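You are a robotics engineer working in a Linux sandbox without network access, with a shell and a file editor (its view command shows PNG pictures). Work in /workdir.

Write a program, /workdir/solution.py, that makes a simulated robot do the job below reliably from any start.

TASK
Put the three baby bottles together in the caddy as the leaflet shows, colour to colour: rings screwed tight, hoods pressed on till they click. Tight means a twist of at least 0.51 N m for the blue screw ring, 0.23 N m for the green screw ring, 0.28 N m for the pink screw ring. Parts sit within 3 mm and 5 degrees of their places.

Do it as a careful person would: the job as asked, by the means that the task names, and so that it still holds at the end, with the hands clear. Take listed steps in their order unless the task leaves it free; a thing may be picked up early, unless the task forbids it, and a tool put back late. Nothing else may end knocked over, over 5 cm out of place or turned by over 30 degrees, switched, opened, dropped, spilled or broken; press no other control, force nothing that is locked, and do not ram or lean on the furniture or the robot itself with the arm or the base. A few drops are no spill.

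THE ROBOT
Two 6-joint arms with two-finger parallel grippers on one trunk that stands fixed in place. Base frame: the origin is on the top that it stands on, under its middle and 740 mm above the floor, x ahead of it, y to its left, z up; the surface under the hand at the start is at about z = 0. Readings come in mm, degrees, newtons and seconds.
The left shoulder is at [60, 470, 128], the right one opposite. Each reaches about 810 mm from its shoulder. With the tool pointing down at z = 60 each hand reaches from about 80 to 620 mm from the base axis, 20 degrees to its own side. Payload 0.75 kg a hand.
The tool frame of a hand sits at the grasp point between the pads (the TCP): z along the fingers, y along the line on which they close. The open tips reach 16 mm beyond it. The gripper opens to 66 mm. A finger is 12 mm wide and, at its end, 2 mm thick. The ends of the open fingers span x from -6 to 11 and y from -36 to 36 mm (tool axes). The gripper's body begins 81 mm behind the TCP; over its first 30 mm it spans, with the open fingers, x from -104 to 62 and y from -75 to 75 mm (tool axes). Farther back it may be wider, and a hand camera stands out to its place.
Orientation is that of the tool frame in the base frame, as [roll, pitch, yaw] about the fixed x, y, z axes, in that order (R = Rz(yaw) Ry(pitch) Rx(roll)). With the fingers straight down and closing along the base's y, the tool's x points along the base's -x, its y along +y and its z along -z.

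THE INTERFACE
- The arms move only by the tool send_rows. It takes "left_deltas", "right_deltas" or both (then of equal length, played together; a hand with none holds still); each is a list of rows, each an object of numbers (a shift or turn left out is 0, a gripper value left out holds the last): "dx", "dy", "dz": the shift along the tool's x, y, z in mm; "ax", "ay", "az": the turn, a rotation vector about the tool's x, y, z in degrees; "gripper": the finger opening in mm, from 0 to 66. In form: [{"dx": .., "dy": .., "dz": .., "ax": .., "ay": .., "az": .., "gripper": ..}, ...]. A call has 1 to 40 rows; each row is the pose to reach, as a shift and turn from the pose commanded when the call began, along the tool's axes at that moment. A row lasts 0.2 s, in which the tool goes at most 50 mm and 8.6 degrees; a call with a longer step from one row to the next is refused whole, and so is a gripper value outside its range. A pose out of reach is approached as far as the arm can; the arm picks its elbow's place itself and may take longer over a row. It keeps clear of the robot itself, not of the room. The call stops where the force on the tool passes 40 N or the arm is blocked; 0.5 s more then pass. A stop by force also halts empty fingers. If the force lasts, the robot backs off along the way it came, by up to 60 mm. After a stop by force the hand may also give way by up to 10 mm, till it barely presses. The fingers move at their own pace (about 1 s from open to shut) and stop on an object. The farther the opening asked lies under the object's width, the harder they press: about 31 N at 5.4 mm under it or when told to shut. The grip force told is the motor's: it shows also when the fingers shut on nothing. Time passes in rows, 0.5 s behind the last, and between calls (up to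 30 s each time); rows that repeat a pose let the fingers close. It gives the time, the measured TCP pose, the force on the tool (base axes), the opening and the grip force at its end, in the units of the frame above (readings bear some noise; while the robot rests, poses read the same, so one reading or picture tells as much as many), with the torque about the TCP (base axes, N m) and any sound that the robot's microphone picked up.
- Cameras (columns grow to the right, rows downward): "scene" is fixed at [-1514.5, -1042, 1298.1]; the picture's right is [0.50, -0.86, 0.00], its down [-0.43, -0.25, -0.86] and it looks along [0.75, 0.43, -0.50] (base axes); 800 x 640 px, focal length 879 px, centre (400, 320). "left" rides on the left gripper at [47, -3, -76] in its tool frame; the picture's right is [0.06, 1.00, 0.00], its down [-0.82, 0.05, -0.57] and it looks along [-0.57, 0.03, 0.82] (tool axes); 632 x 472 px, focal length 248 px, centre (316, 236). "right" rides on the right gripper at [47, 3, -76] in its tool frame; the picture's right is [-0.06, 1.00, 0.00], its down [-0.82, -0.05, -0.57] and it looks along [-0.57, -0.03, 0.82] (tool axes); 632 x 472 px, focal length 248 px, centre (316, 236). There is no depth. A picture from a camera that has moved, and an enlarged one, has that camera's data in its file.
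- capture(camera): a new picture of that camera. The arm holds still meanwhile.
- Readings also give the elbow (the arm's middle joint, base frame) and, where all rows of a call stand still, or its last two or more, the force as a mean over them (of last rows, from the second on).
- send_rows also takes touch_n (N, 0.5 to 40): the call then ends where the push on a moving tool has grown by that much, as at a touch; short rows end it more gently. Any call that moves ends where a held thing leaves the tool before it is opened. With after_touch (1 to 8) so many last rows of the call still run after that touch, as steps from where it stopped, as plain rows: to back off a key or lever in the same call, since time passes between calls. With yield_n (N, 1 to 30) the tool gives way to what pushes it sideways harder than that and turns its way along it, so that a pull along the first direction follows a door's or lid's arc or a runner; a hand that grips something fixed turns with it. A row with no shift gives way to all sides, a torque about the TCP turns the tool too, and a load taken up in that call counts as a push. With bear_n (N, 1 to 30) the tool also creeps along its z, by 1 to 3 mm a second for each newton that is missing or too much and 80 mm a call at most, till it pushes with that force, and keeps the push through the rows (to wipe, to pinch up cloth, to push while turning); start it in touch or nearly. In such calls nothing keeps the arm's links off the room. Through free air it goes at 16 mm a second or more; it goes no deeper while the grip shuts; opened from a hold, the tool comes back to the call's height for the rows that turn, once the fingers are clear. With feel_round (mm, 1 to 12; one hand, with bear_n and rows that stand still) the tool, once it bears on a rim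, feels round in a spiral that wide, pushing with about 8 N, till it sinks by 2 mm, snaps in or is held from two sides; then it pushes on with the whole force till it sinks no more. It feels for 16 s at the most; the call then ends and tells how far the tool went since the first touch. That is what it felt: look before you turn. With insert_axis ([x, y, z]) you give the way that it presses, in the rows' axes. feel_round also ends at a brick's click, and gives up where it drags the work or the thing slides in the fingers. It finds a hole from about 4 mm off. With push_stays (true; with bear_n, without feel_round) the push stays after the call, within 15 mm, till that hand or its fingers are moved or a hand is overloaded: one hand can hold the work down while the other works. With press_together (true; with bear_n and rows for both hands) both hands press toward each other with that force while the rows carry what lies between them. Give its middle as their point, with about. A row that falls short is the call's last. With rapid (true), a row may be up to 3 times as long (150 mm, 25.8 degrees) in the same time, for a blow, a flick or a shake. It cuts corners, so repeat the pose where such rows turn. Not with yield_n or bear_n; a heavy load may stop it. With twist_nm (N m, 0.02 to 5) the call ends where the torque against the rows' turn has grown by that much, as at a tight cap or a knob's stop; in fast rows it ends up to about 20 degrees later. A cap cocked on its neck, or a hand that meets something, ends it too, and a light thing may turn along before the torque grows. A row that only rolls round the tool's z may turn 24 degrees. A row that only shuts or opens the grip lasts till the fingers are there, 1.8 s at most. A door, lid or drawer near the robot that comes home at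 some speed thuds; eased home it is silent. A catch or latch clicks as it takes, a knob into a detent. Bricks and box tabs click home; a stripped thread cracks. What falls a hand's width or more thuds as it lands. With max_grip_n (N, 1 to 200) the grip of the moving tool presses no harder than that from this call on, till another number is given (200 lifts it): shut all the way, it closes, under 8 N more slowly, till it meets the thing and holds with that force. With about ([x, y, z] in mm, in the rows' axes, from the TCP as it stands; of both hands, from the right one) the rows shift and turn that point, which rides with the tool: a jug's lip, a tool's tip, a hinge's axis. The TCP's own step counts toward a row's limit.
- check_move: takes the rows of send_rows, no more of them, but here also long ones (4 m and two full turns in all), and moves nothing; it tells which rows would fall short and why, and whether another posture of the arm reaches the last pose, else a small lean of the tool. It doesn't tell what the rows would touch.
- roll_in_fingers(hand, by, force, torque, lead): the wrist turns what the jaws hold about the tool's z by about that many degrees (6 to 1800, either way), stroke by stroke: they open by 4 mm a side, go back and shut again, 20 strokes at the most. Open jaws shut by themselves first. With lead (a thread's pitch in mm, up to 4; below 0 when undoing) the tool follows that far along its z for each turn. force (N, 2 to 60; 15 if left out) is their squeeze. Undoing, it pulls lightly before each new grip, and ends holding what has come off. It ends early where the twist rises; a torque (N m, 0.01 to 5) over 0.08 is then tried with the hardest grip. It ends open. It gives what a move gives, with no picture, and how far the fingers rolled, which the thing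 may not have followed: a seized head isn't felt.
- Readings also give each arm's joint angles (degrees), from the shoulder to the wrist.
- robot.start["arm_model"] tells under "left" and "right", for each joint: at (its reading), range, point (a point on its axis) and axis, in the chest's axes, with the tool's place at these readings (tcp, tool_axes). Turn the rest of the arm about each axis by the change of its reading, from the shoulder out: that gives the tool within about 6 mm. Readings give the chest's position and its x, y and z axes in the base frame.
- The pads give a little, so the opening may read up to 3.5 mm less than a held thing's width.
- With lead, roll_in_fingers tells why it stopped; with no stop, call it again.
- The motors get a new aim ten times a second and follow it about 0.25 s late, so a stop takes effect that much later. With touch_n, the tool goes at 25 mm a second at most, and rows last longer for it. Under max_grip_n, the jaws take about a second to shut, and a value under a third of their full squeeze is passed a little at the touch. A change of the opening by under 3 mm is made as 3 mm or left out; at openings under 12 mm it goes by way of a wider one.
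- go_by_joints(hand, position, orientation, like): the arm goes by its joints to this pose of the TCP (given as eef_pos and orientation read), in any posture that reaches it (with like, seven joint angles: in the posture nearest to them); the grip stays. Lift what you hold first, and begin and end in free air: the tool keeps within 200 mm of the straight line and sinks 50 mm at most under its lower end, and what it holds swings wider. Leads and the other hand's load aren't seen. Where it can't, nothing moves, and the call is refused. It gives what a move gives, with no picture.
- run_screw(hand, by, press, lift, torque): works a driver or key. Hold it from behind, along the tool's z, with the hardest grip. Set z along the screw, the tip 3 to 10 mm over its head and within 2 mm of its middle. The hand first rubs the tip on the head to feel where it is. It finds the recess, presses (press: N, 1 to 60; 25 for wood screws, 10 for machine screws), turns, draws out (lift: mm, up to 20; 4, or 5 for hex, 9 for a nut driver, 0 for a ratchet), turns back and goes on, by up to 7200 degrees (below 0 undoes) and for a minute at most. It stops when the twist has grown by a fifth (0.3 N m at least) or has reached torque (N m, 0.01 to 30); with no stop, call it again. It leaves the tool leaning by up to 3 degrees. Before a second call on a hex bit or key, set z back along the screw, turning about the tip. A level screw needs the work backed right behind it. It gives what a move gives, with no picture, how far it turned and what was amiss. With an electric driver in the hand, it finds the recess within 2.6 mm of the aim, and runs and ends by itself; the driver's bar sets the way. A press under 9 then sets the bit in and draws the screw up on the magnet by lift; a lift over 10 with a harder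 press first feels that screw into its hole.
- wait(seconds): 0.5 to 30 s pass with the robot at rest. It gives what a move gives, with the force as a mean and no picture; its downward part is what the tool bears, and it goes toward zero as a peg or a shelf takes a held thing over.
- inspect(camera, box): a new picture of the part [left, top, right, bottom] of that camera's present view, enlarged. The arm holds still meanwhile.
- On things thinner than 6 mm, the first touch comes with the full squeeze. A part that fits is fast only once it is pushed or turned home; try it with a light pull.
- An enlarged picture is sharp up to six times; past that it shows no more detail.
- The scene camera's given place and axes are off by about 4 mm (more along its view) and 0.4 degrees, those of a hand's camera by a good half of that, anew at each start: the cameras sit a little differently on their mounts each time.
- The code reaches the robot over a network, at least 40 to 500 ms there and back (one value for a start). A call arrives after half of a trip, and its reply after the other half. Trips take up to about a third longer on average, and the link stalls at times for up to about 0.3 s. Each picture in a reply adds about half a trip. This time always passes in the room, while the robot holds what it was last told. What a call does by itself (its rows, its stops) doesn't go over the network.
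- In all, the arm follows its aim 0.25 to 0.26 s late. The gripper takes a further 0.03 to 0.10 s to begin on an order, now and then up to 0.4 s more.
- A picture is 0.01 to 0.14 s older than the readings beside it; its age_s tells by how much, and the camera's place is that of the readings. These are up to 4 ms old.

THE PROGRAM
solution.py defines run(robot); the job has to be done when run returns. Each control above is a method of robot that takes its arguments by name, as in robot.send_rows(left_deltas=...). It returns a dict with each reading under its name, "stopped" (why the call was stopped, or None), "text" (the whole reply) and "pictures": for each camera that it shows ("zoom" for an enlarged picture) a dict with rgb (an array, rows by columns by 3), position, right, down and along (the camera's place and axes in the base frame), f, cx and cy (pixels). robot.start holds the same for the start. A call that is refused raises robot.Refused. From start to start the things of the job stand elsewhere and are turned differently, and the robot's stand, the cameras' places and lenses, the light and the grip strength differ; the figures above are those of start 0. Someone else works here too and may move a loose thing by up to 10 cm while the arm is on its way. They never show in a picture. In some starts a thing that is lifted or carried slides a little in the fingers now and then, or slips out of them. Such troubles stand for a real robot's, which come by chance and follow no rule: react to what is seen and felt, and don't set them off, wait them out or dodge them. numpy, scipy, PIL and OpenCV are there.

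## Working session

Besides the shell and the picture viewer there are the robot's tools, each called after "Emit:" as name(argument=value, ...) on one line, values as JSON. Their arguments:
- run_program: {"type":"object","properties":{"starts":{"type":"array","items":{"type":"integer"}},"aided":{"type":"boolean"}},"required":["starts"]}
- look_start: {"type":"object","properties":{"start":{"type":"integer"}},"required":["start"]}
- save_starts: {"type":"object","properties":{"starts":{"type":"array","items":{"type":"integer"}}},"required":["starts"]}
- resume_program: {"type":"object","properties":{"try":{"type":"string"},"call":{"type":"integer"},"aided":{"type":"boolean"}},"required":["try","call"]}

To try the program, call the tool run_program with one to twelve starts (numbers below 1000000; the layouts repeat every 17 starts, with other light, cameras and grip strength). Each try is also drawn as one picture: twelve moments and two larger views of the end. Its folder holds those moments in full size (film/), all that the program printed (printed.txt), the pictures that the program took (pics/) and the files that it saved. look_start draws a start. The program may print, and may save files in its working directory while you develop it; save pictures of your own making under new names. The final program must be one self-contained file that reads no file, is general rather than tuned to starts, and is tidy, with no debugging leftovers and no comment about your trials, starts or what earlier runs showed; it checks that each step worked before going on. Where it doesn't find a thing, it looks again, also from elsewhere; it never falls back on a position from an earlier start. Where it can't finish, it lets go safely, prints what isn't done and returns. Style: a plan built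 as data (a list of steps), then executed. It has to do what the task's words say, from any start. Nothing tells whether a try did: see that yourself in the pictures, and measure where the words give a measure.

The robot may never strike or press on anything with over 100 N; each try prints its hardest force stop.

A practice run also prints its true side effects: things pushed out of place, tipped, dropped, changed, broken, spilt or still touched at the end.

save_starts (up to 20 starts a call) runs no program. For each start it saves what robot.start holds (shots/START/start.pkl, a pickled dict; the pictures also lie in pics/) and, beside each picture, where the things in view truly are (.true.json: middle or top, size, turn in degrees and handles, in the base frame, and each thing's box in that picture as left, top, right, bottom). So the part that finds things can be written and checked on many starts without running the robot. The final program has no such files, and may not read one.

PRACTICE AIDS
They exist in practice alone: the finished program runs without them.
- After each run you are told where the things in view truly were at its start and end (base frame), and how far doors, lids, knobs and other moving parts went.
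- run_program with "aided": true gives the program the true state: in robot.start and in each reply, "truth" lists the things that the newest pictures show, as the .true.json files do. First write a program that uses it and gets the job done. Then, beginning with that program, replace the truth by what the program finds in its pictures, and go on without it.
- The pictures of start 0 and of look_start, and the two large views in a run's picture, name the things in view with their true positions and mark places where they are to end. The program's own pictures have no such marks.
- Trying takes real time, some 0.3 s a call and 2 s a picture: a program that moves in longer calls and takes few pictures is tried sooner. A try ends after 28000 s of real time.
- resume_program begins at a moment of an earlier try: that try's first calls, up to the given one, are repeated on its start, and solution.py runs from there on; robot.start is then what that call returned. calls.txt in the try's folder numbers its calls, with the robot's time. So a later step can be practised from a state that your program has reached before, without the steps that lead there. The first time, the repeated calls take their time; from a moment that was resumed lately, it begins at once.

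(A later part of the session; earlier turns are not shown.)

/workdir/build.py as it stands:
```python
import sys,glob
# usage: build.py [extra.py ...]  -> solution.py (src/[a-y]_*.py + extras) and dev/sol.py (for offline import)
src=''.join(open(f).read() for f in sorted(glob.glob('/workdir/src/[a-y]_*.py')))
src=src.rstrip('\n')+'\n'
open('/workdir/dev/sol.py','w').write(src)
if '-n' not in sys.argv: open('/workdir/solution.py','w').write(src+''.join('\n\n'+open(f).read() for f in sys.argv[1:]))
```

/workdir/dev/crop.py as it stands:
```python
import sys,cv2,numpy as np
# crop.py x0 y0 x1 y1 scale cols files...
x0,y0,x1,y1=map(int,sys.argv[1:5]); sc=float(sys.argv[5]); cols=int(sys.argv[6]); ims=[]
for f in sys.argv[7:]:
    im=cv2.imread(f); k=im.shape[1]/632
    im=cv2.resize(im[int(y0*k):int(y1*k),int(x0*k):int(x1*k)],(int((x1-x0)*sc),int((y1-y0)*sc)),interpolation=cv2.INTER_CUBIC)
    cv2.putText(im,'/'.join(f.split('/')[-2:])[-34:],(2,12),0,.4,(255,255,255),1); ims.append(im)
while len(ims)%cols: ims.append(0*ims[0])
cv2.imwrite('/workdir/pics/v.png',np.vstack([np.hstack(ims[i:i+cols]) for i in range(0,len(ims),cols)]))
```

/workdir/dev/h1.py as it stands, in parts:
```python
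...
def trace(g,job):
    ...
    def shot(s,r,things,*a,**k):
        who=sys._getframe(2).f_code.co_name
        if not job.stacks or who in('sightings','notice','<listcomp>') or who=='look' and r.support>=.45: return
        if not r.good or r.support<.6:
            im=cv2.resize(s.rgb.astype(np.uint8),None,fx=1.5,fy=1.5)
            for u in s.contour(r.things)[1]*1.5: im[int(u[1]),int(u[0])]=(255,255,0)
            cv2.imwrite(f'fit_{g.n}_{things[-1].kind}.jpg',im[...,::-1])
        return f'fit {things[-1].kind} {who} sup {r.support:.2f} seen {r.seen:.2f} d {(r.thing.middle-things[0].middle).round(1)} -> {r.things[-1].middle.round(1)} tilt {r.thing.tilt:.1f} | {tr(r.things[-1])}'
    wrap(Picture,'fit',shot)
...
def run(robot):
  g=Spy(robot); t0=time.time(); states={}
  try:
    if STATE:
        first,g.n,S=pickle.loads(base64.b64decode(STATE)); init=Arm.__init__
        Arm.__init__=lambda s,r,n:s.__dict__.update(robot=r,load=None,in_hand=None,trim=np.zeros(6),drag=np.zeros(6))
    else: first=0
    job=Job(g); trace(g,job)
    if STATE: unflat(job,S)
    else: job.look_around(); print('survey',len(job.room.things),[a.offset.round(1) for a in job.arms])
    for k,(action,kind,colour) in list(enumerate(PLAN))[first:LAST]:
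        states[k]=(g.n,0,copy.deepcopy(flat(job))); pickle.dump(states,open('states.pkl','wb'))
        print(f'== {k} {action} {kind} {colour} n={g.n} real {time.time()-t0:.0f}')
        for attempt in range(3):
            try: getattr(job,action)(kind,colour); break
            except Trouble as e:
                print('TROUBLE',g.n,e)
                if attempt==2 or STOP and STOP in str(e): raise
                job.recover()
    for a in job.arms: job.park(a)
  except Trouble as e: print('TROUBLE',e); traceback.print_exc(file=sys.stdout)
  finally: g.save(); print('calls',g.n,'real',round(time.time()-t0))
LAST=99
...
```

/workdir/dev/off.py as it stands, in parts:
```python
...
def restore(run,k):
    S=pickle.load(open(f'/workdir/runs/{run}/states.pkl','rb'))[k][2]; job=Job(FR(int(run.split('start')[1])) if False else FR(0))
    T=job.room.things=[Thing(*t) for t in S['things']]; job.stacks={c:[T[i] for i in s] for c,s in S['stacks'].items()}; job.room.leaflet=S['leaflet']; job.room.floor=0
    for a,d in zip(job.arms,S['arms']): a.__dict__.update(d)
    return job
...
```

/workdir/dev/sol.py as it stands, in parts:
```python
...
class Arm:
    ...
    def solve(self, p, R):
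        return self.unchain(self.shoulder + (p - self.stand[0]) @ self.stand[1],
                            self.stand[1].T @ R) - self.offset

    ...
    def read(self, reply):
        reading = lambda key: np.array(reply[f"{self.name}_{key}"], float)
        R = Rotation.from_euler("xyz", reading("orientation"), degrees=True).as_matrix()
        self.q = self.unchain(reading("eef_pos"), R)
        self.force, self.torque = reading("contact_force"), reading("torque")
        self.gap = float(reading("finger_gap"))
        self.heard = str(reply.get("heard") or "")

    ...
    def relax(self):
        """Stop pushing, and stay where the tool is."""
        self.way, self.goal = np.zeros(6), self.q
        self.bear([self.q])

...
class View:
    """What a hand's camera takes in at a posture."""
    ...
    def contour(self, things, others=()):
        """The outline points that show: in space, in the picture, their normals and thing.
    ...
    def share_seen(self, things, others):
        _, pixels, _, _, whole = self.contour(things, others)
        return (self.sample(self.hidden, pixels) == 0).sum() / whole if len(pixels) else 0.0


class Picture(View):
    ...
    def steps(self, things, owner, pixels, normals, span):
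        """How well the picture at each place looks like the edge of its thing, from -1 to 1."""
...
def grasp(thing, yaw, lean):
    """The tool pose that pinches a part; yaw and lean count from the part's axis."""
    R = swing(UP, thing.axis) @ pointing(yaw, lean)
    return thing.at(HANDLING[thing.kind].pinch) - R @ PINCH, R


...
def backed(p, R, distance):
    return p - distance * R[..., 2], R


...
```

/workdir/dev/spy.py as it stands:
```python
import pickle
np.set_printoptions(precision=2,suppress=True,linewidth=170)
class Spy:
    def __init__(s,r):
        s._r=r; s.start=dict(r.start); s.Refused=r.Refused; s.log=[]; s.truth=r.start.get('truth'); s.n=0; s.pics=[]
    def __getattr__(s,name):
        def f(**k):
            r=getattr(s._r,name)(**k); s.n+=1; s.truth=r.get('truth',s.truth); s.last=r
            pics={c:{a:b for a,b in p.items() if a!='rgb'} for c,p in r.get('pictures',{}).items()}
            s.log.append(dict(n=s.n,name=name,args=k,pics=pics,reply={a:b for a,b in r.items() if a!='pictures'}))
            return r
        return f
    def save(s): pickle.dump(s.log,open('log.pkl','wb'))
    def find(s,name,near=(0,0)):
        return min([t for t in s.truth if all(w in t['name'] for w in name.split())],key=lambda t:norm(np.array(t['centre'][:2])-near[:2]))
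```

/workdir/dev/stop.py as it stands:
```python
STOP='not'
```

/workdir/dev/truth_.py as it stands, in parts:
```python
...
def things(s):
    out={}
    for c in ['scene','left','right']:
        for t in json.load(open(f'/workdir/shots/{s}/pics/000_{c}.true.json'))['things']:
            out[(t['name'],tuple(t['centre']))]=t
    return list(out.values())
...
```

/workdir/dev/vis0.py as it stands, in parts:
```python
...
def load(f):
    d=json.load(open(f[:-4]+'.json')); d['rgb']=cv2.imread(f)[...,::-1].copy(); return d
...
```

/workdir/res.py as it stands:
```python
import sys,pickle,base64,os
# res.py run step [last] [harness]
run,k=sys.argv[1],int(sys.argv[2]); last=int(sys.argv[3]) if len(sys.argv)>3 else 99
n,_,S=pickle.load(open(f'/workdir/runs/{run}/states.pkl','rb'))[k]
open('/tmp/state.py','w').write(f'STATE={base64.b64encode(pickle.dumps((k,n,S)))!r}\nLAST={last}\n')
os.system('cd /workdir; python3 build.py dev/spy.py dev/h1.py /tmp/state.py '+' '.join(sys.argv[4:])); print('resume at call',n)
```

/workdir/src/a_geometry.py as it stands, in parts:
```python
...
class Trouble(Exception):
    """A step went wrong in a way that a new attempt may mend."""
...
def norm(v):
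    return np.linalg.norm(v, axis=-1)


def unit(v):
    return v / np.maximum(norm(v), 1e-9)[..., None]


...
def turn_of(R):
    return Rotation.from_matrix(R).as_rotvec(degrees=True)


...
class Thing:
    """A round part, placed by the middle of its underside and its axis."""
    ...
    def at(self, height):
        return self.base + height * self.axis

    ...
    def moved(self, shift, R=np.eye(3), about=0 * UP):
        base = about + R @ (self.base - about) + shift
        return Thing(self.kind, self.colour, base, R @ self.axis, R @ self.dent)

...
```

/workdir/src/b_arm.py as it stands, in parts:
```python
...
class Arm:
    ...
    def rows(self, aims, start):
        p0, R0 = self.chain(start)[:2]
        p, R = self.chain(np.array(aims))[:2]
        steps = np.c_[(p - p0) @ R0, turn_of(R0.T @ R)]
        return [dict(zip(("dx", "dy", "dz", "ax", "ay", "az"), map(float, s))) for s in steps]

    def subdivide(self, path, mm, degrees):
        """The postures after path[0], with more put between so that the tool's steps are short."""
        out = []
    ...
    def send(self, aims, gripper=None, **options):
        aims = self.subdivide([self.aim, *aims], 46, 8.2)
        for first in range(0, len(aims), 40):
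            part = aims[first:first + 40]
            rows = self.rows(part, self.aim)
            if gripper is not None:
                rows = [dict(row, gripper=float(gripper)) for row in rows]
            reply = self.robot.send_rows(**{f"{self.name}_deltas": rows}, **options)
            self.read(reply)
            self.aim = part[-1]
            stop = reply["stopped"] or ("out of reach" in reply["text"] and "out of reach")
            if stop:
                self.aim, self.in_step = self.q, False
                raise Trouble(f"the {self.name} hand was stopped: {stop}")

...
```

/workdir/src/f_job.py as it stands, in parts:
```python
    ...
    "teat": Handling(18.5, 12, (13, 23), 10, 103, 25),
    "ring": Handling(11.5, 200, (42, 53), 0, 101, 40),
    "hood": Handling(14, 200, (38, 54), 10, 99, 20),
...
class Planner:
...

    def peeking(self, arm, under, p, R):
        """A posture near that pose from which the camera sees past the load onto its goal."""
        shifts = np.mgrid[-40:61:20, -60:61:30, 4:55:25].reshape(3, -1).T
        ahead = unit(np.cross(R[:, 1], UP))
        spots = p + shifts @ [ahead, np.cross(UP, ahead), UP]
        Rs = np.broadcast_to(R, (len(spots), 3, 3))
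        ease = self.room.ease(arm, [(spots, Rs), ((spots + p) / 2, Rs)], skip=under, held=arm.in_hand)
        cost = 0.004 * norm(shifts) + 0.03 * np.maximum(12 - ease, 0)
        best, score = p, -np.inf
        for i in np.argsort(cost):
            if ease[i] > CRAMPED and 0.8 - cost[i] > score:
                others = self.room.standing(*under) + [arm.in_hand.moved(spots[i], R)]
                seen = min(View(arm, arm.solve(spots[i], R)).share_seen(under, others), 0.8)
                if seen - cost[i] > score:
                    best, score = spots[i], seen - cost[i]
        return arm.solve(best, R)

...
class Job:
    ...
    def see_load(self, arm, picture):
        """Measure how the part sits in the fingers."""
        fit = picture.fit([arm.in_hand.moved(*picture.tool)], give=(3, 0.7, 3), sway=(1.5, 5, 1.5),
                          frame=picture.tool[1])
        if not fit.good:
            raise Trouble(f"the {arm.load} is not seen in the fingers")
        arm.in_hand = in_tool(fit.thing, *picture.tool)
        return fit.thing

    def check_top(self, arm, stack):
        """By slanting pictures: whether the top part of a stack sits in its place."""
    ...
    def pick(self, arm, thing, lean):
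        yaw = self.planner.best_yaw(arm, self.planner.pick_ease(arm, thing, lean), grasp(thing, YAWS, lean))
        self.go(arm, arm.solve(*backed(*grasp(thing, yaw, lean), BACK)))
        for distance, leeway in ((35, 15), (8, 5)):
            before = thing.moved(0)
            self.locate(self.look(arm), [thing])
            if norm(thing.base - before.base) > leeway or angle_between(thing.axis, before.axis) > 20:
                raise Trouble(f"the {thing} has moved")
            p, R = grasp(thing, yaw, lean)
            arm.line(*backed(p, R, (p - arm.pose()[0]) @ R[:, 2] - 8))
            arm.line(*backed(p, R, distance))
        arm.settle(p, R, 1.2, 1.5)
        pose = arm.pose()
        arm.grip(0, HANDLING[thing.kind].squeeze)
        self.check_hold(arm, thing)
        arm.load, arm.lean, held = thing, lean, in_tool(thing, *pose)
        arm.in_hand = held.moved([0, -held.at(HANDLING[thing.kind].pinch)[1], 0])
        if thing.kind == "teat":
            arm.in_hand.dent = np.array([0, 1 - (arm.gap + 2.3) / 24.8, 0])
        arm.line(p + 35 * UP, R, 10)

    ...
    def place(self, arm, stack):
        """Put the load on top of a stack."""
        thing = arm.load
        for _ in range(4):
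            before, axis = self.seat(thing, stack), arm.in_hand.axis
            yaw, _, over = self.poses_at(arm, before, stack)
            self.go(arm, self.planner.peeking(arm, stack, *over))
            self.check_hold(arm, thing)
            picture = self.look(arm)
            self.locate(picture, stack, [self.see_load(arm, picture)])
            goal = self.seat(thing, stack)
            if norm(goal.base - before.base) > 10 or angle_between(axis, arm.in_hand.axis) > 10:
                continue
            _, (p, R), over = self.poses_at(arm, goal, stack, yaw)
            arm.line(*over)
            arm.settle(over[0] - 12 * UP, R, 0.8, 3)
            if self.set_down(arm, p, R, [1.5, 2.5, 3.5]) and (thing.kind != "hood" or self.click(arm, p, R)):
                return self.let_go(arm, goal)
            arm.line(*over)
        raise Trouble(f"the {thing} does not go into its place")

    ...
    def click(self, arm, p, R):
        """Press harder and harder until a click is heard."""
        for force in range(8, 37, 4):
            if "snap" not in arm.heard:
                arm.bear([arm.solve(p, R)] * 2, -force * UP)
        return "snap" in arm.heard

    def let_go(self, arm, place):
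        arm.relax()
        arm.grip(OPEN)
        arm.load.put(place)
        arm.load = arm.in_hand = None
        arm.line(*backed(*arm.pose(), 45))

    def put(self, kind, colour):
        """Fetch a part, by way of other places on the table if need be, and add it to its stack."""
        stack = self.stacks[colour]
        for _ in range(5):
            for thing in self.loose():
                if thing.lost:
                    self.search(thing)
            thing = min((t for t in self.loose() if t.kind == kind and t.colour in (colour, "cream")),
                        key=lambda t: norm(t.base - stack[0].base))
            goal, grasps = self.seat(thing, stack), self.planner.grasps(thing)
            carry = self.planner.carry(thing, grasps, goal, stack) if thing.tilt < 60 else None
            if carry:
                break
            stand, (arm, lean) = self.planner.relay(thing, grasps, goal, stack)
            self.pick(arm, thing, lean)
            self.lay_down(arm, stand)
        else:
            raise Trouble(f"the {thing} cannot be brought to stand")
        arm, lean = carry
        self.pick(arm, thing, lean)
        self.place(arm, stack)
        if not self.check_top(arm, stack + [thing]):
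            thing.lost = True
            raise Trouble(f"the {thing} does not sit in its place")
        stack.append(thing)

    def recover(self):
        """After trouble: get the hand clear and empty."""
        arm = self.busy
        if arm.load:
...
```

```bash
cd /workdir; cut -c1-200 runs/035_start14/printed.txt | head -150; ls runs/035_start14
```

```text
== 4 put teat green n=163 real 0
  [168] fit teat locate sup 1.00 seen 1.00 d [-0.1  1.8  0. ] -> [199.2   4.9  19.5] tilt 0.0 | [197.0, 5.0, 20.0] yaw 69.0 tilt 0
  [171] fit teat locate sup 0.97 seen 1.00 d [ 0.  -0.2  0.1] -> [199.2   4.8  19.6] tilt 0.0 | [197.0, 5.0, 20.0] yaw 69.0 tilt 0
  [176] picked teat right lean 10 gap 18.6 | [197.0, 2.0, 55.0] yaw 70.0 tilt 0
  [179] fit teat see_load sup 0.68 seen 0.71 d [ 0.9 -2.4 -2.8] -> [336.1 -28.8 156.7] tilt 1.8 | [333.0, -29.0, 159.0] yaw 50.0 tilt 0
  [179] fit bottle locate sup 0.60 seen 0.82 d [ 1.3  3.3 -0. ] -> [336.2 -24.7  62.8] tilt 0.0 | [333.0, -25.0, 63.0] yaw -156.0 tilt 0
  [185] down 3 at [334.9 -25.7 112.7] F [1.8 1.1 3.5]
  [186] relax miss [334.1 -27.1 111.1] F [6.5 9.5 2.3]
  [188] placed teat at [336.2 -24.7 132.5] | [331.0, -25.0, 133.0] yaw 51.0 tilt 0
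  [191] fit teat locate sup 0.65 seen 0.84 d [-1.9 -2.2  0.2] -> [334.2 -26.8 132.7] tilt 0.1 | [331.0, -25.0, 133.0] yaw 51.0 tilt 0
  [191] fit teat check_top sup 0.86 seen 0.97 d [-0.1 -0.2  0.6] -> [334.2 -27.1 133.1] tilt 0.3 | [331.0, -25.0, 133.0] yaw 51.0 tilt 0
== 5 put teat pink n=191 real 65
  [196] fit teat locate sup 0.76 seen 1.00 d [ 1.2 -0.7 -0.1] -> [260.8 230.3  19.4] tilt 0.0 | [256.0, 233.0, 20.0] yaw -163.0 tilt 0
  [199] fit teat locate sup 0.66 seen 1.00 d [0.4 0.8 0.1] -> [261.2 231.1  19.6] tilt 0.0 | [256.0, 233.0, 20.0] yaw -163.0 tilt 0
  [204] picked teat left lean 30 gap 18.6 | [258.0, 234.0, 56.0] yaw -159.0 tilt 1
  [207] fit teat see_load sup 0.48 seen 0.66 d [-0.7 -3.5 -0.5] -> [298.1 -93.8 181.7] tilt 2.7 | [297.0, -87.0, 185.0] yaw -140.0 tilt 1
  [207] fit bottle locate sup 0.77 seen 0.80 d [-1.3  2.3 -0.3] -> [ 327.  -108.9   62.6] tilt 0.1 | [326.0, -108.0, 63.0] yaw -34.0 tilt 0
  [217] down 3 at [ 327.2 -109.2  112.3] F [-2.2  3.9  3.7]
  [218] relax miss [ 327.1 -110.1  114.5] F [  6.3 -11.    3.7]
  [220] placed teat at [ 327.  -109.   132.5] | [326.0, -106.0, 134.0] yaw -140.0 tilt 18
  [223] fit teat locate sup 0.70 seen 0.75 d [ 0.7 -1.   0. ] -> [ 327.7 -110.   132.5] tilt 0.0 | [326.0, -106.0, 134.0] yaw -140.0 tilt 18
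  [223] fit teat check_top sup 0.54 seen 1.00 d [-0.2  0.1  1.8] -> [ 327.5 -109.9  134.3] tilt 2.8 | [326.0, -106.0, 134.0] yaw -140.0 tilt 18
  [226] fit teat look sup 0.36 seen 0.93 d [ 1.5 -1.   0.7] -> [ 329.2 -111.   133.2] tilt 0.0 | [326.0, -106.0, 134.0] yaw -140.0 tilt 18
  [226] fit teat locate sup 0.65 seen 1.00 d [-0.3 -0.1 -0.1] -> [ 327.3 -110.2  132.4] tilt 0.0 | [326.0, -106.0, 134.0] yaw -140.0 tilt 18
  [226] fit teat check_top sup 0.64 seen 0.97 d [0.8 0.6 1.5] -> [ 328.2 -109.6  134. ] tilt 10.0 | [326.0, -106.0, 134.0] yaw -140.0 tilt 18
  [229] fit teat locate sup 0.62 seen 1.00 d [-0.5 -0.1 -0.1] -> [ 327.  -110.   132.4] tilt 0.1 | [326.0, -106.0, 134.0] yaw -140.0 tilt 18
  [229] fit teat check_top sup 0.85 seen 0.93 d [0.9 1.5 1. ] -> [ 327.9 -108.7  133.5] tilt 14.8 | [326.0, -106.0, 134.0] yaw -140.0 tilt 18
TROUBLE 229 the teat does not sit in its place
TROUBLE the teat does not sit in its place
Traceback (most recent call last):
  File "solution.py", line 1587, in run
    try: getattr(job,action)(kind,colour); break
         ~~~~~~~~~~~~~~~~~~~^^^^^^^^^^^^^
  File "solution.py", line 1399, in put
    raise Trouble(f"the {thing} does not sit in its place")
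<run_path>.Trouble: the teat does not sit in its place
calls 229 real 145
calls.txt
film
film.png
fit_207_teat.jpg
fit_223_teat.jpg
fit_226_teat.jpg
log.pkl
pics
printed.txt
solution.py
states.pkl
```

```bash
cd /workdir; python3 - <<'E'
s=open('dev/h1.py').read()
s=s.replace("""        if not r.good or r.support<.6:
            im=cv2.resize(s.rgb.astype(np.uint8),None,fx=1.5,fy=1.5)
            for u in s.contour(r.things)[1]*1.5: im[int(u[1]),int(u[0])]=(255,255,0)
            cv2.imwrite(f'fit_{g.n}_{things[-1].kind}.jpg',im[...,::-1])
""","""        T=lambda t:(t.kind,t.colour,t.base,t.axis,t.dent); a=list(a); others=a[0] if a else ()
        FITS.append(dict(n=g.n,who=who,hand=s.arm.name,q=s.q,gap=s.gap,things=[T(t) for t in things],others=[T(t) for t in others],a=a[1:],k=k,got=[T(t) for t in r.things],sup=r.support,truth=g.truth))
""")
s=s.replace("finally: g.save();","finally: g.save(); pickle.dump(FITS,open('fits.pkl','wb'));")
s+="FITS=[]\n"
open('dev/h1.py','w').write(s)
E
cd runs/035_start14; ls pics/*png | tr '\n' ' ';  python3 ../../dev/crop.py 230 40 420 290 2.6 3 $(ls pics/*png | sed -n '4p;8p') fit_207_teat.jpg
```

```text
pics/197_left.png pics/202_right.png pics/206_right.png pics/215_right.png pics/228_right.png pics/233_left.png pics/237_left.png pics/246_left.png pics/263_left.png pics/266_left.png pics/269_left.png 
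```

View /workdir/pics/v.png

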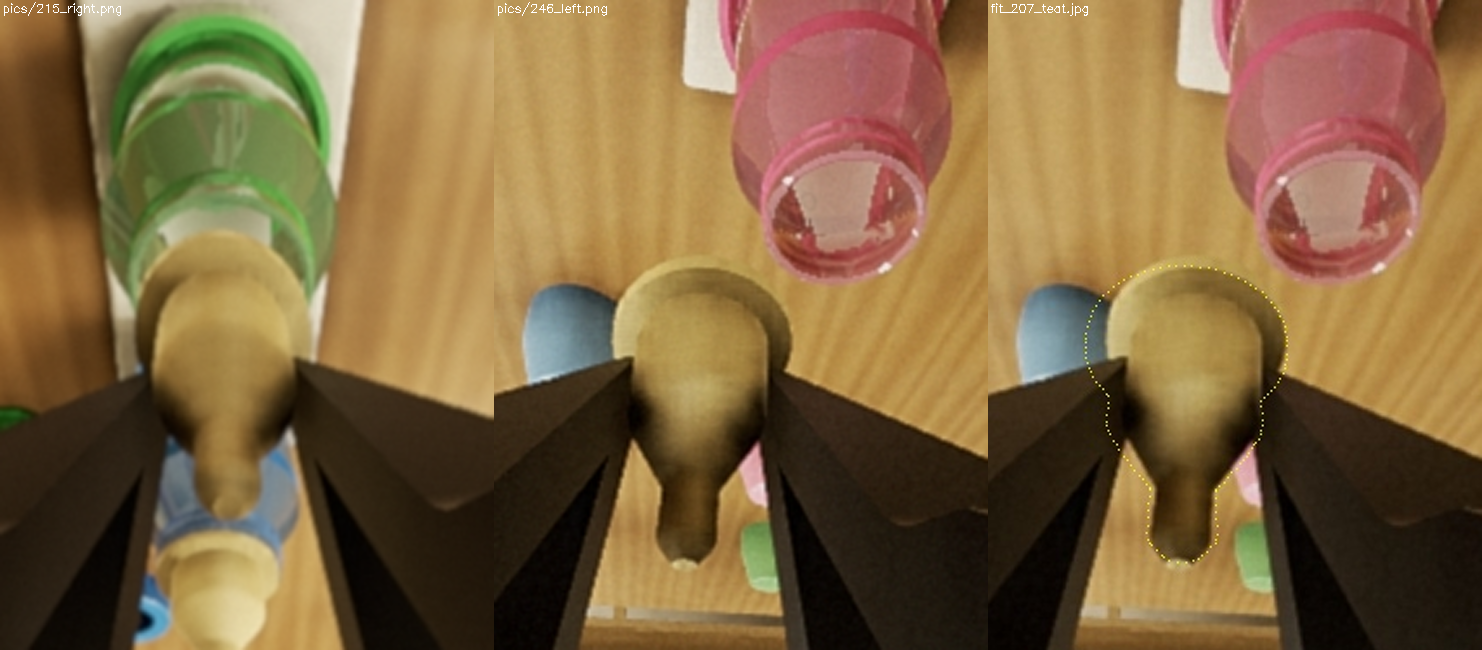

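```bash
cd /workdir; python3 - <<'E'
s=open('src/f_job.py').read()
s=s.replace("1 - (arm.gap + 2.3) / 24.8","1 - arm.gap / 25")
s=s.replace('''    def peeking(self, arm, under, p, R):
        """A posture near that pose from which the camera sees past the load onto its goal."""
''','''    def peeking(self, arm, goal, under, p, R):
        """A posture near that pose from which the camera sees past the load onto its goal."""
        mouth = Thing("ring", goal.colour, goal.at(-8 if len(under) > 1 else 8))
''')
s=s.replace('''                seen = min(View(arm, arm.solve(spots[i], R)).share_seen(under, others), 0.8)
''','''                view = View(arm, arm.solve(spots[i], R))
                seen = 0.5 * min(view.share_seen(under, others), 0.8) + 0.4 * view.share_seen([mouth], others)
''')
s=s.replace("self.planner.peeking(arm, stack, *over)","self.planner.peeking(arm, before, stack, *over)")
s=s.replace("cost = 0.004 * norm(shifts)","cost = 0.0025 * norm(shifts)")
s=s.replace('''        fit = picture.fit([arm.in_hand.moved(*picture.tool)], give=(3, 0.7, 3), sway=(1.5, 5, 1.5),
                          frame=picture.tool[1])
''','''        firm, slid = (picture.fit([arm.in_hand.moved(*picture.tool)], give=(mm, 0.4, mm),
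                                  sway=(0.7, 1.5 * mm, 0.7), frame=picture.tool[1]) for mm in (0.7, 4))
        fit = slid if slid.support > firm.support + 0.1 else firm
''')
s=s.replace('''    def let_go(self, arm, place):
        arm.relax()
''','''    def let_go(self, arm, place):
''')
s=s.replace('''        return "snap" in arm.heard
''','''        clicked = "snap" in arm.heard
        arm.relax()
        return clicked
''')
s=s.replace('''        if not self.check_top(arm, stack + [thing]):
            thing.lost = True
            raise Trouble(f"the {thing} does not sit in its place")
        stack.append(thing)
''','''        stack.append(thing)
        if not self.check_top(arm, stack):
            stack.pop().lost = True
            raise Trouble(f"the {thing} does not sit in its place")
''')
open('src/f_job.py','w').write(s)
E
echo "STOP='ring'" > dev/stop.py; python3 res.py 035_start14 5 99 dev/stop.py
```

```text
resume at call 191
```

Emit:
resume_program(try="runs/035_start14", call=191, aided=true)

```text
start 14: the program ran to its end; ended at 343 s after 80 calls; force stops 0; side effects: none; picture: runs/036_start14/film.png
truly, at the start (base frame, mm): bottle caddy middle [332.0, -25.0, 17.0], turned -94.0 degrees; blue baby bottle middle [330.0, -273.0, 53.0], turned 10.0 degrees; bottle teat middle [256.0, 233.0, 20.0], turned -163.0 degrees; green baby bottle middle [176.0, -80.0, 53.0], turned -137.0 degrees; bottle teat middle [197.0, 5.0, 20.0], turned 69.0 degrees; pink baby bottle middle [435.0, -298.0, 53.0], turned -64.0 degrees; bottle teat middle [230.0, 109.0, 20.0], turned -54.0 degrees; blue screw ring middle [397.0, 216.0, 8.0], turned 137.0 degrees; blue bottle hood middle [229.0, -277.0, 26.0], turned -165.0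 degrees; green screw ring middle [432.0, 102.0, 8.0], turned 38.0 degrees; green bottle hood middle [364.0, -540.0, 26.0], turned -125.0 degrees; pink screw ring middle [418.0, 372.0, 8.0], turned -166.0 degrees; pink bottle hood middle [346.0, -369.0, 26.0], turned 48.0 degrees; baby bottle leaflet middle [602.0, 36.0, 133.0], turned -94.0 degrees
truly, at the end (base frame, mm): bottle caddy middle [332.0, -25.0, 17.0], turned -94.0 degrees; blue baby bottle middle [339.0, 59.0, 63.0], turned 41.0 degrees; bottle teat middle [326.0, -107.0, 133.0], turned -141.0 degrees; green baby bottle middle [333.0, -25.0, 63.0], turned -156.0 degrees; bottle teat middle [331.0, -25.0, 133.0], turned 51.0 degrees; pink baby bottle middle [326.0, -109.0, 63.0], turned -33.0 degrees; bottle teat middle [340.0, 58.0, 133.0], turned -37.0 degrees; blue screw ring middle [339.0, 59.0, 119.0], turned 126.0 degrees; blue bottle hood middle [229.0, -277.0, 26.0], turned -165.0 degrees; green screw ring middle [432.0, 102.0, 8.0], turned 38.0 degrees; green bottle hood middle [364.0, -540.0, 26.0], turned -125.0 degrees; pink screw ring middle [418.0, 372.0, 8.0], turned -166.0 degrees; pink bottle hood middle [346.0, -369.0, 26.0], turned 48.0 degrees; baby bottle leaflet middle [602.0, 36.0, 133.0], turned -94.0 degrees
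yaw -141.0 tilt 0
== 6 put ring blue n=218 real 70
  [221] fit ring locate sup 0.97 seen 1.00 d [0.6 0.9 0.5] -> [401.2 213.8   8.5] tilt 0.0 | [397.0, 216.0, 8.0] yaw 137.0 tilt 0
  [224] fit ring locate sup 0.89 seen 1.00 d [0.1 0.2 0.5] -> [401.3 214.    8.5] tilt 0.0 | [397.0, 216.0, 8.0] yaw 137.0 tilt 0
  [229] picked blue ring left lean 0 gap 46.4 | [400.0, 216.0, 43.0] yaw 146.0 tilt 1
  [232] fit ring <genexpr> sup 0.67 seen 0.81 d [-0.3 -2.2  1.2] -> [331.7  13.6 186.6] tilt 0.7 | [329.0, 15.0, 187.0] yaw 125.0 tilt 0
  [232] fit ring <genexpr> sup 0.65 seen 0.81 d [-0.4 -2.4  1. ] -> [331.6  13.4 186.4] tilt 1.2 | [329.0, 15.0, 187.0] yaw 125.0 tilt 0
  [232] fit teat locate sup 0.88 seen 1.00 d [2.5 0.5 0. ] -> [341.7  56.3 132.5] tilt 0.0 | [339.0, 57.0, 133.0] yaw -36.0 tilt 0
  [235] down 3 at [341.9  56.6 149.7] F [ 13.2 -19.5   4.5]
  [236] down 3 at [342.8  56.  141.3] F [ 3.  -3.8  4.6]
  [237] down 3 at [342.4  55.7 131.9] F [ 2.6 -2.4  5.9]
  [238] down 3 at [340.6  56.3 121.8] F [  8.  -12.    4.5]
  [239] down 3 at [341.8  56.3 111.9] F [-1.1  2.2  3.5]
  [240] down 1 at [342.   56.  110.5] F [ 4.5 -9.5 16.2]
  [242] placed blue ring at [341.7  56.3 119. ] | [339.0, 59.0, 119.0] yaw 126.0 tilt 0
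  [245] fit ring locate sup 0.72 seen 1.00 d [ 0.8 -0.1 -0.1] -> [342.8  56.2 118.9] tilt 0.2 | [339.0, 59.0, 119.0] yaw 126.0 tilt 0
  [245] fit ring check_top sup 0.87 seen 0.81 d [ 0.2 -0.  -0.3] -> [342.7  56.2 118.7] tilt 0.8 | [339.0, 59.0, 119.0] yaw 126.0 tilt 0
== 7 tighten ring blue n=245 real 137
  [245] strokes left lean 0 110.0..-220.0 wedge 90.0
TROUBLE 252 no free way for the left arm
  [255] strokes left lean 0 110.0..-220.0 wedge 90.0
TROUBLE 262 no free way for the left arm
  [264] strokes left lean 0 110.0..-220.0 wedge 90.0
TROUBLE 271 no free way for the left arm
TROUBLE no free way for the left arm
Traceback (most recent call last):
  File "solution.py", line 1589, in run
    try: getattr(job,action)(kind,colour); break
         ~~~~~~~~~~~~~~~~~~~^^^^^^^^^^^^^
  File "solution.py", line 1491, in tighten
    self.go(arm, arm.solve(*backed(*grasp(ring, stroke[0], lean), BACK)))
    ~~~~~~~^^^^^^^^^^^^^^^^^^^^^^^^^^^^^^^^^^^^^^^^^^^^^^^^^^^^^^^^^^^^^^
  File "solution.py", line 1174, in go
    self.room.travel(arm, posture)
    ~~~~~~~~~~~~~~~~^^^^^^^^^^^^^^
  File "solution.py", line 550, in travel
    raise Trouble(f"no free way for the {arm.name} arm")
<run_path>.Trouble: no free way for the left arm
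calls 271 real 161
```

```bash
cd /workdir; cut -c1-220 runs/036_start14/printed.txt | head -70; ls runs/036_start14
```

```text
== 5 put teat pink n=191 real 0
  [196] fit teat locate sup 0.78 seen 1.00 d [ 1.4 -0.2 -0. ] -> [261.  230.7  19.5] tilt 0.0 | [256.0, 233.0, 20.0] yaw -163.0 tilt 0
  [199] fit teat locate sup 0.65 seen 1.00 d [0.2 0.4 0. ] -> [261.2 231.1  19.5] tilt 0.0 | [256.0, 233.0, 20.0] yaw -163.0 tilt 0
  [205] picked teat left lean 30 gap 18.2 | [257.0, 231.0, 55.0] yaw -162.0 tilt 0
  [208] fit teat <genexpr> sup 0.56 seen 0.69 d [-0.2 -0.9  1. ] -> [298.5 -91.9 182.9] tilt 1.1 | [297.0, -90.0, 183.0] yaw -142.0 tilt 1
  [208] fit teat <genexpr> sup 0.53 seen 0.70 d [-0.2 -1.7  0.4] -> [298.5 -92.6 182.3] tilt 2.6 | [297.0, -90.0, 183.0] yaw -142.0 tilt 1
  [208] fit bottle locate sup 0.77 seen 0.79 d [-1.   2.3 -0.3] -> [ 327.3 -108.8   62.6] tilt 0.1 | [326.0, -108.0, 63.0] yaw -34.0 tilt 0
  [212] down 3 at [ 327.2 -108.7  114.9] F [ 13.1 -24.2   3. ]
  [213] down 2 at [ 326.9 -110.8  111.4] F [  9.5 -16.8  12.3]
  [215] placed teat at [ 327.3 -108.9  132.5] | [326.0, -107.0, 133.0] yaw -141.0 tilt 0
  [218] fit teat locate sup 0.74 seen 0.74 d [ 0.5 -1.  -0. ] -> [ 327.9 -109.9  132.5] tilt 0.1 | [326.0, -107.0, 133.0] yaw -141.0 tilt 0
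  [218] fit teat check_top sup 0.75 seen 0.93 d [ 0.3  0.  -0.2] -> [ 328.  -109.9  132.3] tilt 0.8 | [326.0, -107.0, 133.0] yaw -141.0 tilt 0
== 6 put ring blue n=218 real 70
  [221] fit ring locate sup 0.97 seen 1.00 d [0.6 0.9 0.5] -> [401.2 213.8   8.5] tilt 0.0 | [397.0, 216.0, 8.0] yaw 137.0 tilt 0
  [224] fit ring locate sup 0.89 seen 1.00 d [0.1 0.2 0.5] -> [401.3 214.    8.5] tilt 0.0 | [397.0, 216.0, 8.0] yaw 137.0 tilt 0
  [229] picked blue ring left lean 0 gap 46.4 | [400.0, 216.0, 43.0] yaw 146.0 tilt 1
  [232] fit ring <genexpr> sup 0.67 seen 0.81 d [-0.3 -2.2  1.2] -> [331.7  13.6 186.6] tilt 0.7 | [329.0, 15.0, 187.0] yaw 125.0 tilt 0
  [232] fit ring <genexpr> sup 0.65 seen 0.81 d [-0.4 -2.4  1. ] -> [331.6  13.4 186.4] tilt 1.2 | [329.0, 15.0, 187.0] yaw 125.0 tilt 0
  [232] fit teat locate sup 0.88 seen 1.00 d [2.5 0.5 0. ] -> [341.7  56.3 132.5] tilt 0.0 | [339.0, 57.0, 133.0] yaw -36.0 tilt 0
  [235] down 3 at [341.9  56.6 149.7] F [ 13.2 -19.5   4.5]
  [236] down 3 at [342.8  56.  141.3] F [ 3.  -3.8  4.6]
  [237] down 3 at [342.4  55.7 131.9] F [ 2.6 -2.4  5.9]
  [238] down 3 at [340.6  56.3 121.8] F [  8.  -12.    4.5]
  [239] down 3 at [341.8  56.3 111.9] F [-1.1  2.2  3.5]
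  [240] down 1 at [342.   56.  110.5] F [ 4.5 -9.5 16.2]
  [242] placed blue ring at [341.7  56.3 119. ] | [339.0, 59.0, 119.0] yaw 126.0 tilt 0
  [245] fit ring locate sup 0.72 seen 1.00 d [ 0.8 -0.1 -0.1] -> [342.8  56.2 118.9] tilt 0.2 | [339.0, 59.0, 119.0] yaw 126.0 tilt 0
  [245] fit ring check_top sup 0.87 seen 0.81 d [ 0.2 -0.  -0.3] -> [342.7  56.2 118.7] tilt 0.8 | [339.0, 59.0, 119.0] yaw 126.0 tilt 0
== 7 tighten ring blue n=245 real 137
  [245] strokes left lean 0 110.0..-220.0 wedge 90.0
TROUBLE 252 no free way for the left arm
  [255] strokes left lean 0 110.0..-220.0 wedge 90.0
TROUBLE 262 no free way for the left arm
  [264] strokes left lean 0 110.0..-220.0 wedge 90.0
TROUBLE 271 no free way for the left arm
TROUBLE no free way for the left arm
Traceback (most recent call last):
  File "solution.py", line 1589, in run
    try: getattr(job,action)(kind,colour); break
         ~~~~~~~~~~~~~~~~~~~^^^^^^^^^^^^^
  File "solution.py", line 1491, in tighten
    self.go(arm, arm.solve(*backed(*grasp(ring, stroke[0], lean), BACK)))
    ~~~~~~~^^^^^^^^^^^^^^^^^^^^^^^^^^^^^^^^^^^^^^^^^^^^^^^^^^^^^^^^^^^^^^
  File "solution.py", line 1174, in go
    self.room.travel(arm, posture)
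    ~~~~~~~~~~~~~~~~^^^^^^^^^^^^^^
  File "solution.py", line 550, in travel
    raise Trouble(f"no free way for the {arm.name} arm")
<run_path>.Trouble: no free way for the left arm
calls 271 real 161
calls.txt
film
film.png
fits.pkl
log.pkl
pics
printed.txt
solution.py
states.pkl
```

```bash
cd /workdir; cat > dev/t11.py <<'E'
import sys; sys.path.insert(0,'/workdir/dev')
from off import *
run='036_start14'
L=pickle.load(open(f'/workdir/runs/{run}/log.pkl','rb'))
for l in L:
    if l['n'] in (246,247): print(l['name'],l['reply']['text'][:900])
job=restore(run,7); st=job.stacks['blue']; arm=job.arms[0]
for y in range(130,-250,-20): print(y,arm.solve(*backed(*grasp(st[-1],y,0),65)),arm.solve(*grasp(st[-1],y,0)))
print(arm.q)
E
python3 dev/t11.py
```

```text
check_move left hand would fall short: row 11, 12, 13 (row 11: joint 6 at its end (1 is at the shoulder); short by 1.0 mm and 53.0 degrees; another posture of the arm reaches the last pose)
check_move left hand would fall short: row 11, 12, 13 (row 11: joint 6 at its end (1 is at the shoulder); short by 2.0 mm and 52.0 degrees; another posture of the arm reaches the last pose)
130 [  55.7   29.9   53.3   -0.9   98.1 -173.4] [  55.7   29.6   66.1   -0.9   85.5 -173.5]
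110 [ 55.6  29.9  53.2  -0.9  98.1 166.5] [ 55.6  29.6  66.1  -0.9  85.5 166.5]
90 [ 55.5  30.   53.1  -0.9  98.1 146.4] [ 55.5  29.7  65.9  -0.9  85.5 146.4]
70 [ 55.4  30.1  52.8  -0.9  98.3 126.3] [ 55.4  29.8  65.7  -0.9  85.6 126.3]
50 [ 55.4  30.4  52.4  -0.9  98.4 106.3] [ 55.4  30.   65.4  -0.9  85.7 106.2]
30 [55.3 30.6 52.  -0.9 98.6 86.2] [55.4 30.2 65.1 -0.9 85.9 86.2]
10 [55.4 30.9 51.6 -0.9 98.8 66.3] [55.4 30.4 64.7 -0.9 86.  66.3]
-10 [55.4 31.1 51.2 -0.9 98.9 46.3] [55.4 30.6 64.4 -0.9 86.1 46.3]
-30 [55.5 31.2 51.  -0.9 99.  26.4] [55.5 30.7 64.2 -0.9 86.2 26.4]
-50 [55.6 31.3 50.9 -0.9 99.   6.5] [55.6 30.8 64.2 -0.9 86.2  6.5]
-70 [ 55.7  31.3  50.9  -0.9  99.  -13.4] [ 55.7  30.8  64.2  -0.9  86.2 -13.4]
-90 [ 55.8  31.1  51.1  -0.9  99.  -33.3] [ 55.8  30.7  64.3  -0.9  86.2 -33.3]
-110 [ 55.9  31.   51.4  -0.9  98.8 -53.2] [ 55.9  30.5  64.6  -0.9  86.1 -53.2]
-130 [ 55.9  30.7  51.7  -0.9  98.7 -73.2] [ 55.9  30.3  64.9  -0.9  86.  -73.2]
-150 [ 55.9  30.5  52.2  -0.9  98.5 -93.2] [ 55.9  30.1  65.2  -0.9  85.8 -93.2]
-170 [  55.9   30.3   52.6   -0.9   98.3 -113.2] [  55.9   29.9   65.5   -0.9   85.7 -113.2]
-190 [  55.8   30.1   52.9   -0.9   98.2 -133.3] [  55.8   29.8   65.8   -0.9   85.6 -133.3]
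-210 [  55.8   29.9   53.1   -0.9   98.1 -153.3] [  55.8   29.7   66.    -0.9   85.5 -153.4]
-230 [  55.7   29.9   53.3   -0.9   98.1 -173.4] [  55.7   29.6   66.1   -0.9   85.5 -173.5]
[ 39.5  13.3  87.3  18.3  74.4 -73.9]
```

```bash
cd /workdir; python3 - <<'E'
s=open('src/b_arm.py').read()
s=s.replace('''        steps = np.c_[(p - p0) @ R0, turn_of(R0.T @ R)]
''','''        steps = np.c_[(p - p0) @ R0, turn_of(R0.T @ R)]
        for last, step in zip(steps[:, 3:], steps[1:, 3:]):
            if norm(step - last) > 180:     # count on beyond half a turn
                step -= 360 * unit(step)
''')
s=s.replace("for first in range(0, len(aims), 40):\n            part = aims[first:first + 40]","for first in range(0, len(aims), 20):\n            part = aims[first:first + 20]")
open('src/b_arm.py','w').write(s)
s=open('dev/h1.py').read()
s=s.replace("        if not job.stacks or who in","        if who=='<genexpr>': who='see_load'\n        if not job.stacks or who in")
open('dev/h1.py','w').write(s)
E
echo "STOP='r'" > dev/stop.py; python3 res.py 036_start14 7 99 dev/stop.py
```

```text
resume at call 245
```

Emit:
resume_program(try="runs/036_start14", call=245, aided=true)

```text
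start 14: the program ran to its end; ended at 347 s after 8 calls; force stops 0; side effects: bb ring blue is still touched; picture: runs/037_start14/film.png
truly, at the start (base frame, mm): bottle caddy middle [332.0, -25.0, 17.0], turned -94.0 degrees; blue baby bottle middle [330.0, -273.0, 53.0], turned 10.0 degrees; bottle teat middle [256.0, 233.0, 20.0], turned -163.0 degrees; green baby bottle middle [176.0, -80.0, 53.0], turned -137.0 degrees; bottle teat middle [197.0, 5.0, 20.0], turned 69.0 degrees; pink baby bottle middle [435.0, -298.0, 53.0], turned -64.0 degrees; bottle teat middle [230.0, 109.0, 20.0], turned -54.0 degrees; blue screw ring middle [397.0, 216.0, 8.0], turned 137.0 degrees; blue bottle hood middle [229.0, -277.0, 26.0], turned -165.0 degrees; green screw ring middle [432.0, 102.0, 8.0], turned 38.0 degrees; green bottle hood middle [364.0, -540.0, 26.0], turned -125.0 degrees; pink screw ring middle [418.0, 372.0, 8.0], turned -166.0 degrees; pink bottle hood middle [346.0, -369.0, 26.0], turned 48.0 degrees; baby bottle leaflet middle [602.0, 36.0, 133.0], turned -94.0 degrees
truly, at the end (base frame, mm): bottle caddy middle [332.0, -25.0, 17.0], turned -94.0 degrees; blue baby bottle middle [339.0, 59.0, 63.0], turned 41.0 degrees; bottle teat middle [326.0, -107.0, 133.0], turned -141.0 degrees; green baby bottle middle [333.0, -25.0, 63.0], turned -156.0 degrees; bottle teat middle [331.0, -25.0, 133.0], turned 51.0 degrees; pink baby bottle middle [326.0, -109.0, 63.0], turned -33.0 degrees; bottle teat middle [340.0, 58.0, 132.0], turned -37.0 degrees; blue screw ring middle [339.0, 59.0, 119.0], turned 126.0 degrees; blue bottle hood middle [229.0, -277.0, 26.0], turned -165.0 degrees; green screw ring middle [432.0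, 102.0, 8.0], turned 38.0 degrees; green bottle hood middle [364.0, -540.0, 26.0], turned -125.0 degrees; pink screw ring middle [418.0, 372.0, 8.0], turned -166.0 degrees; pink bottle hood middle [346.0, -369.0, 26.0], turned 48.0 degrees; baby bottle leaflet middle [602.0, 36.0, 133.0], turned -94.0 degrees
== 7 tighten ring blue n=245 real 0
  [245] strokes left lean 0 110.0..-220.0 wedge 90.0
  [249] fit ring locate sup 0.60 seen 1.00 d [-1.6 -1.1 -0.2] -> [341.2  55.  118.8] tilt 0.1 | [339.0, 59.0, 119.0] yaw 126.0 tilt 0
TROUBLE 253 the blue ring is not in the fingers
TROUBLE the blue ring is not in the fingers
Traceback (most recent call last):
  File "solution.py", line 1593, in run
    try: getattr(job,action)(kind,colour); break
         ~~~~~~~~~~~~~~~~~~~^^^^^^^^^^^^^
  File "solution.py", line 1498, in tighten
    now = self.run_down(arm, stack, lean, stroke)
  File "solution.py", line 1453, in run_down
    self.take_ring(arm, ring, stroke[0], lean)
    ~~~~~~~~~~~~~~^^^^^^^^^^^^^^^^^^^^^^^^^^^^
  File "solution.py", line 1440, in take_ring
    self.check_hold(arm, ring)
    ~~~~~~~~~~~~~~~^^^^^^^^^^^
  File "solution.py", line 1309, in check_hold
    raise Trouble(f"the {thing} is not in the fingers")
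<run_path>.Trouble: the blue ring is not in the fingers
calls 253 real 21
```

```bash
cd /workdir; cut -c1-220 runs/037_start14/printed.txt | grep -v "fit \|down" | head -70; ls runs/037_start14
```

```text
== 7 tighten ring blue n=245 real 0
  [245] strokes left lean 0 110.0..-220.0 wedge 90.0
TROUBLE 253 the blue ring is not in the fingers
TROUBLE the blue ring is not in the fingers
Traceback (most recent call last):
  File "solution.py", line 1593, in run
    try: getattr(job,action)(kind,colour); break
         ~~~~~~~~~~~~~~~~~~~^^^^^^^^^^^^^
  File "solution.py", line 1498, in tighten
    self.take_ring(arm, ring, stroke[0], lean)
    ~~~~~~~~~~~~~~^^^^^^^^^^^^^^^^^^^^^^^^^^^^
  File "solution.py", line 1440, in take_ring
    self.check_hold(arm, ring)
    ~~~~~~~~~~~~~~~^^^^^^^^^^^
  File "solution.py", line 1309, in check_hold
    raise Trouble(f"the {thing} is not in the fingers")
<run_path>.Trouble: the blue ring is not in the fingers
calls 253 real 21
calls.txt
film
film.png
fits.pkl
log.pkl
pics
printed.txt
solution.py
states.pkl
```

```bash
cd /workdir; python3 - <<'E'
import pickle
for run,ns in (('037_start14',range(250,254)),('036_start14',range(226,230))):
  for l in pickle.load(open(f'/workdir/runs/{run}/log.pkl','rb')):
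    if l['n'] in ns: r=l['reply']; print(l['n'],len(l['args']['left_deltas']),l['args']['left_deltas'][0].get('gripper'),l['args'].get('max_grip_n'),r['time_s'],r['left_eef_pos'],r['left_finger_gap'],r['left_grasp_force'],r['left_contact_force'])
E
```

```text
250 2 None None 342.0 [341.2, 62.2, 183.1] 65.9 0.0 [14.7, -18.6, 6.0]
251 5 None None 343.7 [339.6, 62.1, 139.4] 65.9 0.1 [3.0, -4.0, 4.6]
252 2 None None 344.8 [340.8, 62.5, 131.2] 65.9 0.0 [1.1, -2.4, 5.4]
253 1 0.0 200 346.6 [341.3, 63.2, 130.2] 41.9 31.7 [0.1, -0.6, 6.9]
226 3 None None 304.2 [398.5, 216.8, 26.1] 65.9 0.0 [2.1, -1.2, 5.4]
227 2 None None 305.3 [399.0, 216.1, 19.4] 65.9 0.1 [-10.2, 7.7, 1.8]
228 1 0.0 200 307.1 [399.7, 215.7, 19.2] 46.4 31.8 [-6.6, 5.9, 1.5]
229 5 None None 308.8 [401.0, 218.7, 53.2] 46.4 32.3 [-0.8, 0.2, -8.1]
```

```bash
cd /workdir; sed -i 's/"ring": Handling(11.5, 200, (42, 53)/"ring": Handling(14, 200, (39, 51)/' src/f_job.py; python3 res.py 036_start14 7 99 dev/stop.py
```

```text
resume at call 245
```

Emit:
resume_program(try="runs/036_start14", call=245, aided=true)

```text
start 14: the program ran to its end; ended at 420 s after 40 calls; force stops 1, the hardest at 40 N; side effects: bb ring blue is still touched; picture: runs/038_start14/film.png
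truly, at the start (base frame, mm): bottle caddy middle [332.0, -25.0, 17.0], turned -94.0 degrees; blue baby bottle middle [330.0, -273.0, 53.0], turned 10.0 degrees; bottle teat middle [256.0, 233.0, 20.0], turned -163.0 degrees; green baby bottle middle [176.0, -80.0, 53.0], turned -137.0 degrees; bottle teat middle [197.0, 5.0, 20.0], turned 69.0 degrees; pink baby bottle middle [435.0, -298.0, 53.0], turned -64.0 degrees; bottle teat middle [230.0, 109.0, 20.0], turned -54.0 degrees; blue screw ring middle [397.0, 216.0, 8.0], turned 137.0 degrees; blue bottle hood middle [229.0, -277.0, 26.0], turned -165.0 degrees; green screw ring middle [432.0, 102.0, 8.0], turned 38.0 degrees; green bottle hood middle [364.0, -540.0, 26.0], turned -125.0 degrees; pink screw ring middle [418.0, 372.0, 8.0], turned -166.0 degrees; pink bottle hood middle [346.0, -369.0, 26.0], turned 48.0 degrees; baby bottle leaflet middle [602.0, 36.0, 133.0], turned -94.0 degrees
truly, at the end (base frame, mm): bottle caddy middle [332.0, -26.0, 17.0], turned -94.0 degrees; blue baby bottle middle [338.0, 50.0, 66.0], turned -34.0 degrees; bottle teat middle [326.0, -108.0, 133.0], turned -141.0 degrees; green baby bottle middle [333.0, -25.0, 63.0], turned -156.0 degrees; bottle teat middle [332.0, -25.0, 133.0], turned 51.0 degrees; pink baby bottle middle [326.0, -109.0, 63.0], turned -33.0 degrees; bottle teat middle [335.0, 36.0, 134.0], turned -113.0 degrees; blue screw ring middle [336.0, 41.0, 115.0], turned -138.0 degrees; blue bottle hood middle [229.0, -277.0, 26.0], turned -165.0 degrees; green screw ring middle [432.0, 102.0, 8.0], turned 38.0 degrees; green bottle hood middle [364.0, -540.0, 26.0], turned -125.0 degrees; pink screw ring middle [418.0, 372.0, 8.0], turned -166.0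 degrees; pink bottle hood middle [346.0, -369.0, 26.0], turned 48.0 degrees; baby bottle leaflet middle [602.0, 36.0, 133.0], turned -94.0 degrees
h [ -1. -12. -30.] T [-0.17  0.09 -0.06] lag6 -0.04 F [-10.5  26.2  21.1] z 127.6 ringz 115.0 rel 265 byaw -30.0 tilt 10 cad [332.0, -25.0] -94.0 
  [280] wrench push [ -1. -12. -30.] T [-0.04  0.19  0.17] lag6 0.17 F [-13.3  27.7  22.6] z 127.3 ringz 115.0 rel 261 byaw -30.0 tilt 11 cad [332.0, -25.0] -94.0 
  [281] wrench push [ -1. -12. -30.] T [0.08 0.35 0.41] lag6 0.37 F [-12.5  24.5  22.8] z 127.3 ringz 115.0 rel 259 byaw -31.0 tilt 11 cad [332.0, -25.0] -94.0 
  [282] wrench push [ -1. -12. -30.] T [0.12 0.35 0.52] lag6 0.46 F [-9.4 17.  27.6] z 127.1 ringz 115.0 rel 258 byaw -32.0 tilt 11 cad [332.0, -25.0] -94.0 
  [283] wrench push [ -1. -12. -30.] T [0.63 0.8  0.62] lag6 0.49 F [-0.6  2.2 36.2] z 127.0 ringz 115.0 rel 257 byaw -33.0 tilt 11 cad [332.0, -25.0] -94.0 
  [284] wrench push [ -1. -14. -30.] T [0.49 0.74 0.63] lag6 0.50 F [-7.  13.8 30.3] z 127.2 ringz 115.0 rel 256 byaw -34.0 tilt 11 cad [332.0, -25.0] -94.0 
  [285] HEARD None STOP stopped in row 4 (left hand): the force on the tool passed its limit at 40 N (the readings are from after the stop); the commanded pose is now the measured one
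TROUBLE 285 the left hand was stopped: stopped in row 4 (left hand): the force on the tool passed its limit at 40 N (the readings are from after the stop); the commanded pose is now the measured one
TROUBLE the left hand was stopped: stopped in row 4 (left hand): the force on the tool passed its limit at 40 N (the readings are from after the stop); the commanded pose is now the measured one
Traceback (most recent call last):
  File "solution.py", line 1593, in run
    try: getattr(job,action)(kind,colour); break
         ~~~~~~~~~~~~~~~~~~~^^^^^^^^^^^^^
  File "solution.py", line 1500, in tighten
    tight = self.wrench(arm, stack, yaw, lean, way)
  File "solution.py", line 1477, in wrench
    arm.bear(self.twisted(arm, start, foot, tilt, [twist] * 3), push)
    ~~~~~~~~^^^^^^^^^^^^^^^^^^^^^^^^^^^^^^^^^^^^^^^^^^^^^^^^^^^^^^^^^
  File "solution.py", line 1542, in w
    r=f(s,*a,**k); x=show(s,r,*a,**k)
  File "solution.py", line 370, in bear
    self.send(aims + aims[-1:], **options)
    ~~~~~~~~~^^^^^^^^^^^^^^^^^^^^^^^^^^^^^
  File "solution.py", line 358, in send
    raise Trouble(f"the {self.name} hand was stopped: {stop}")
<run_path>.Trouble: the left hand was stopped: stopped in row 4 (left hand): the force on the tool passed its limit at 40 N (the readings are from after the stop); the commanded pose is now the measured one
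calls 285 real 130
```

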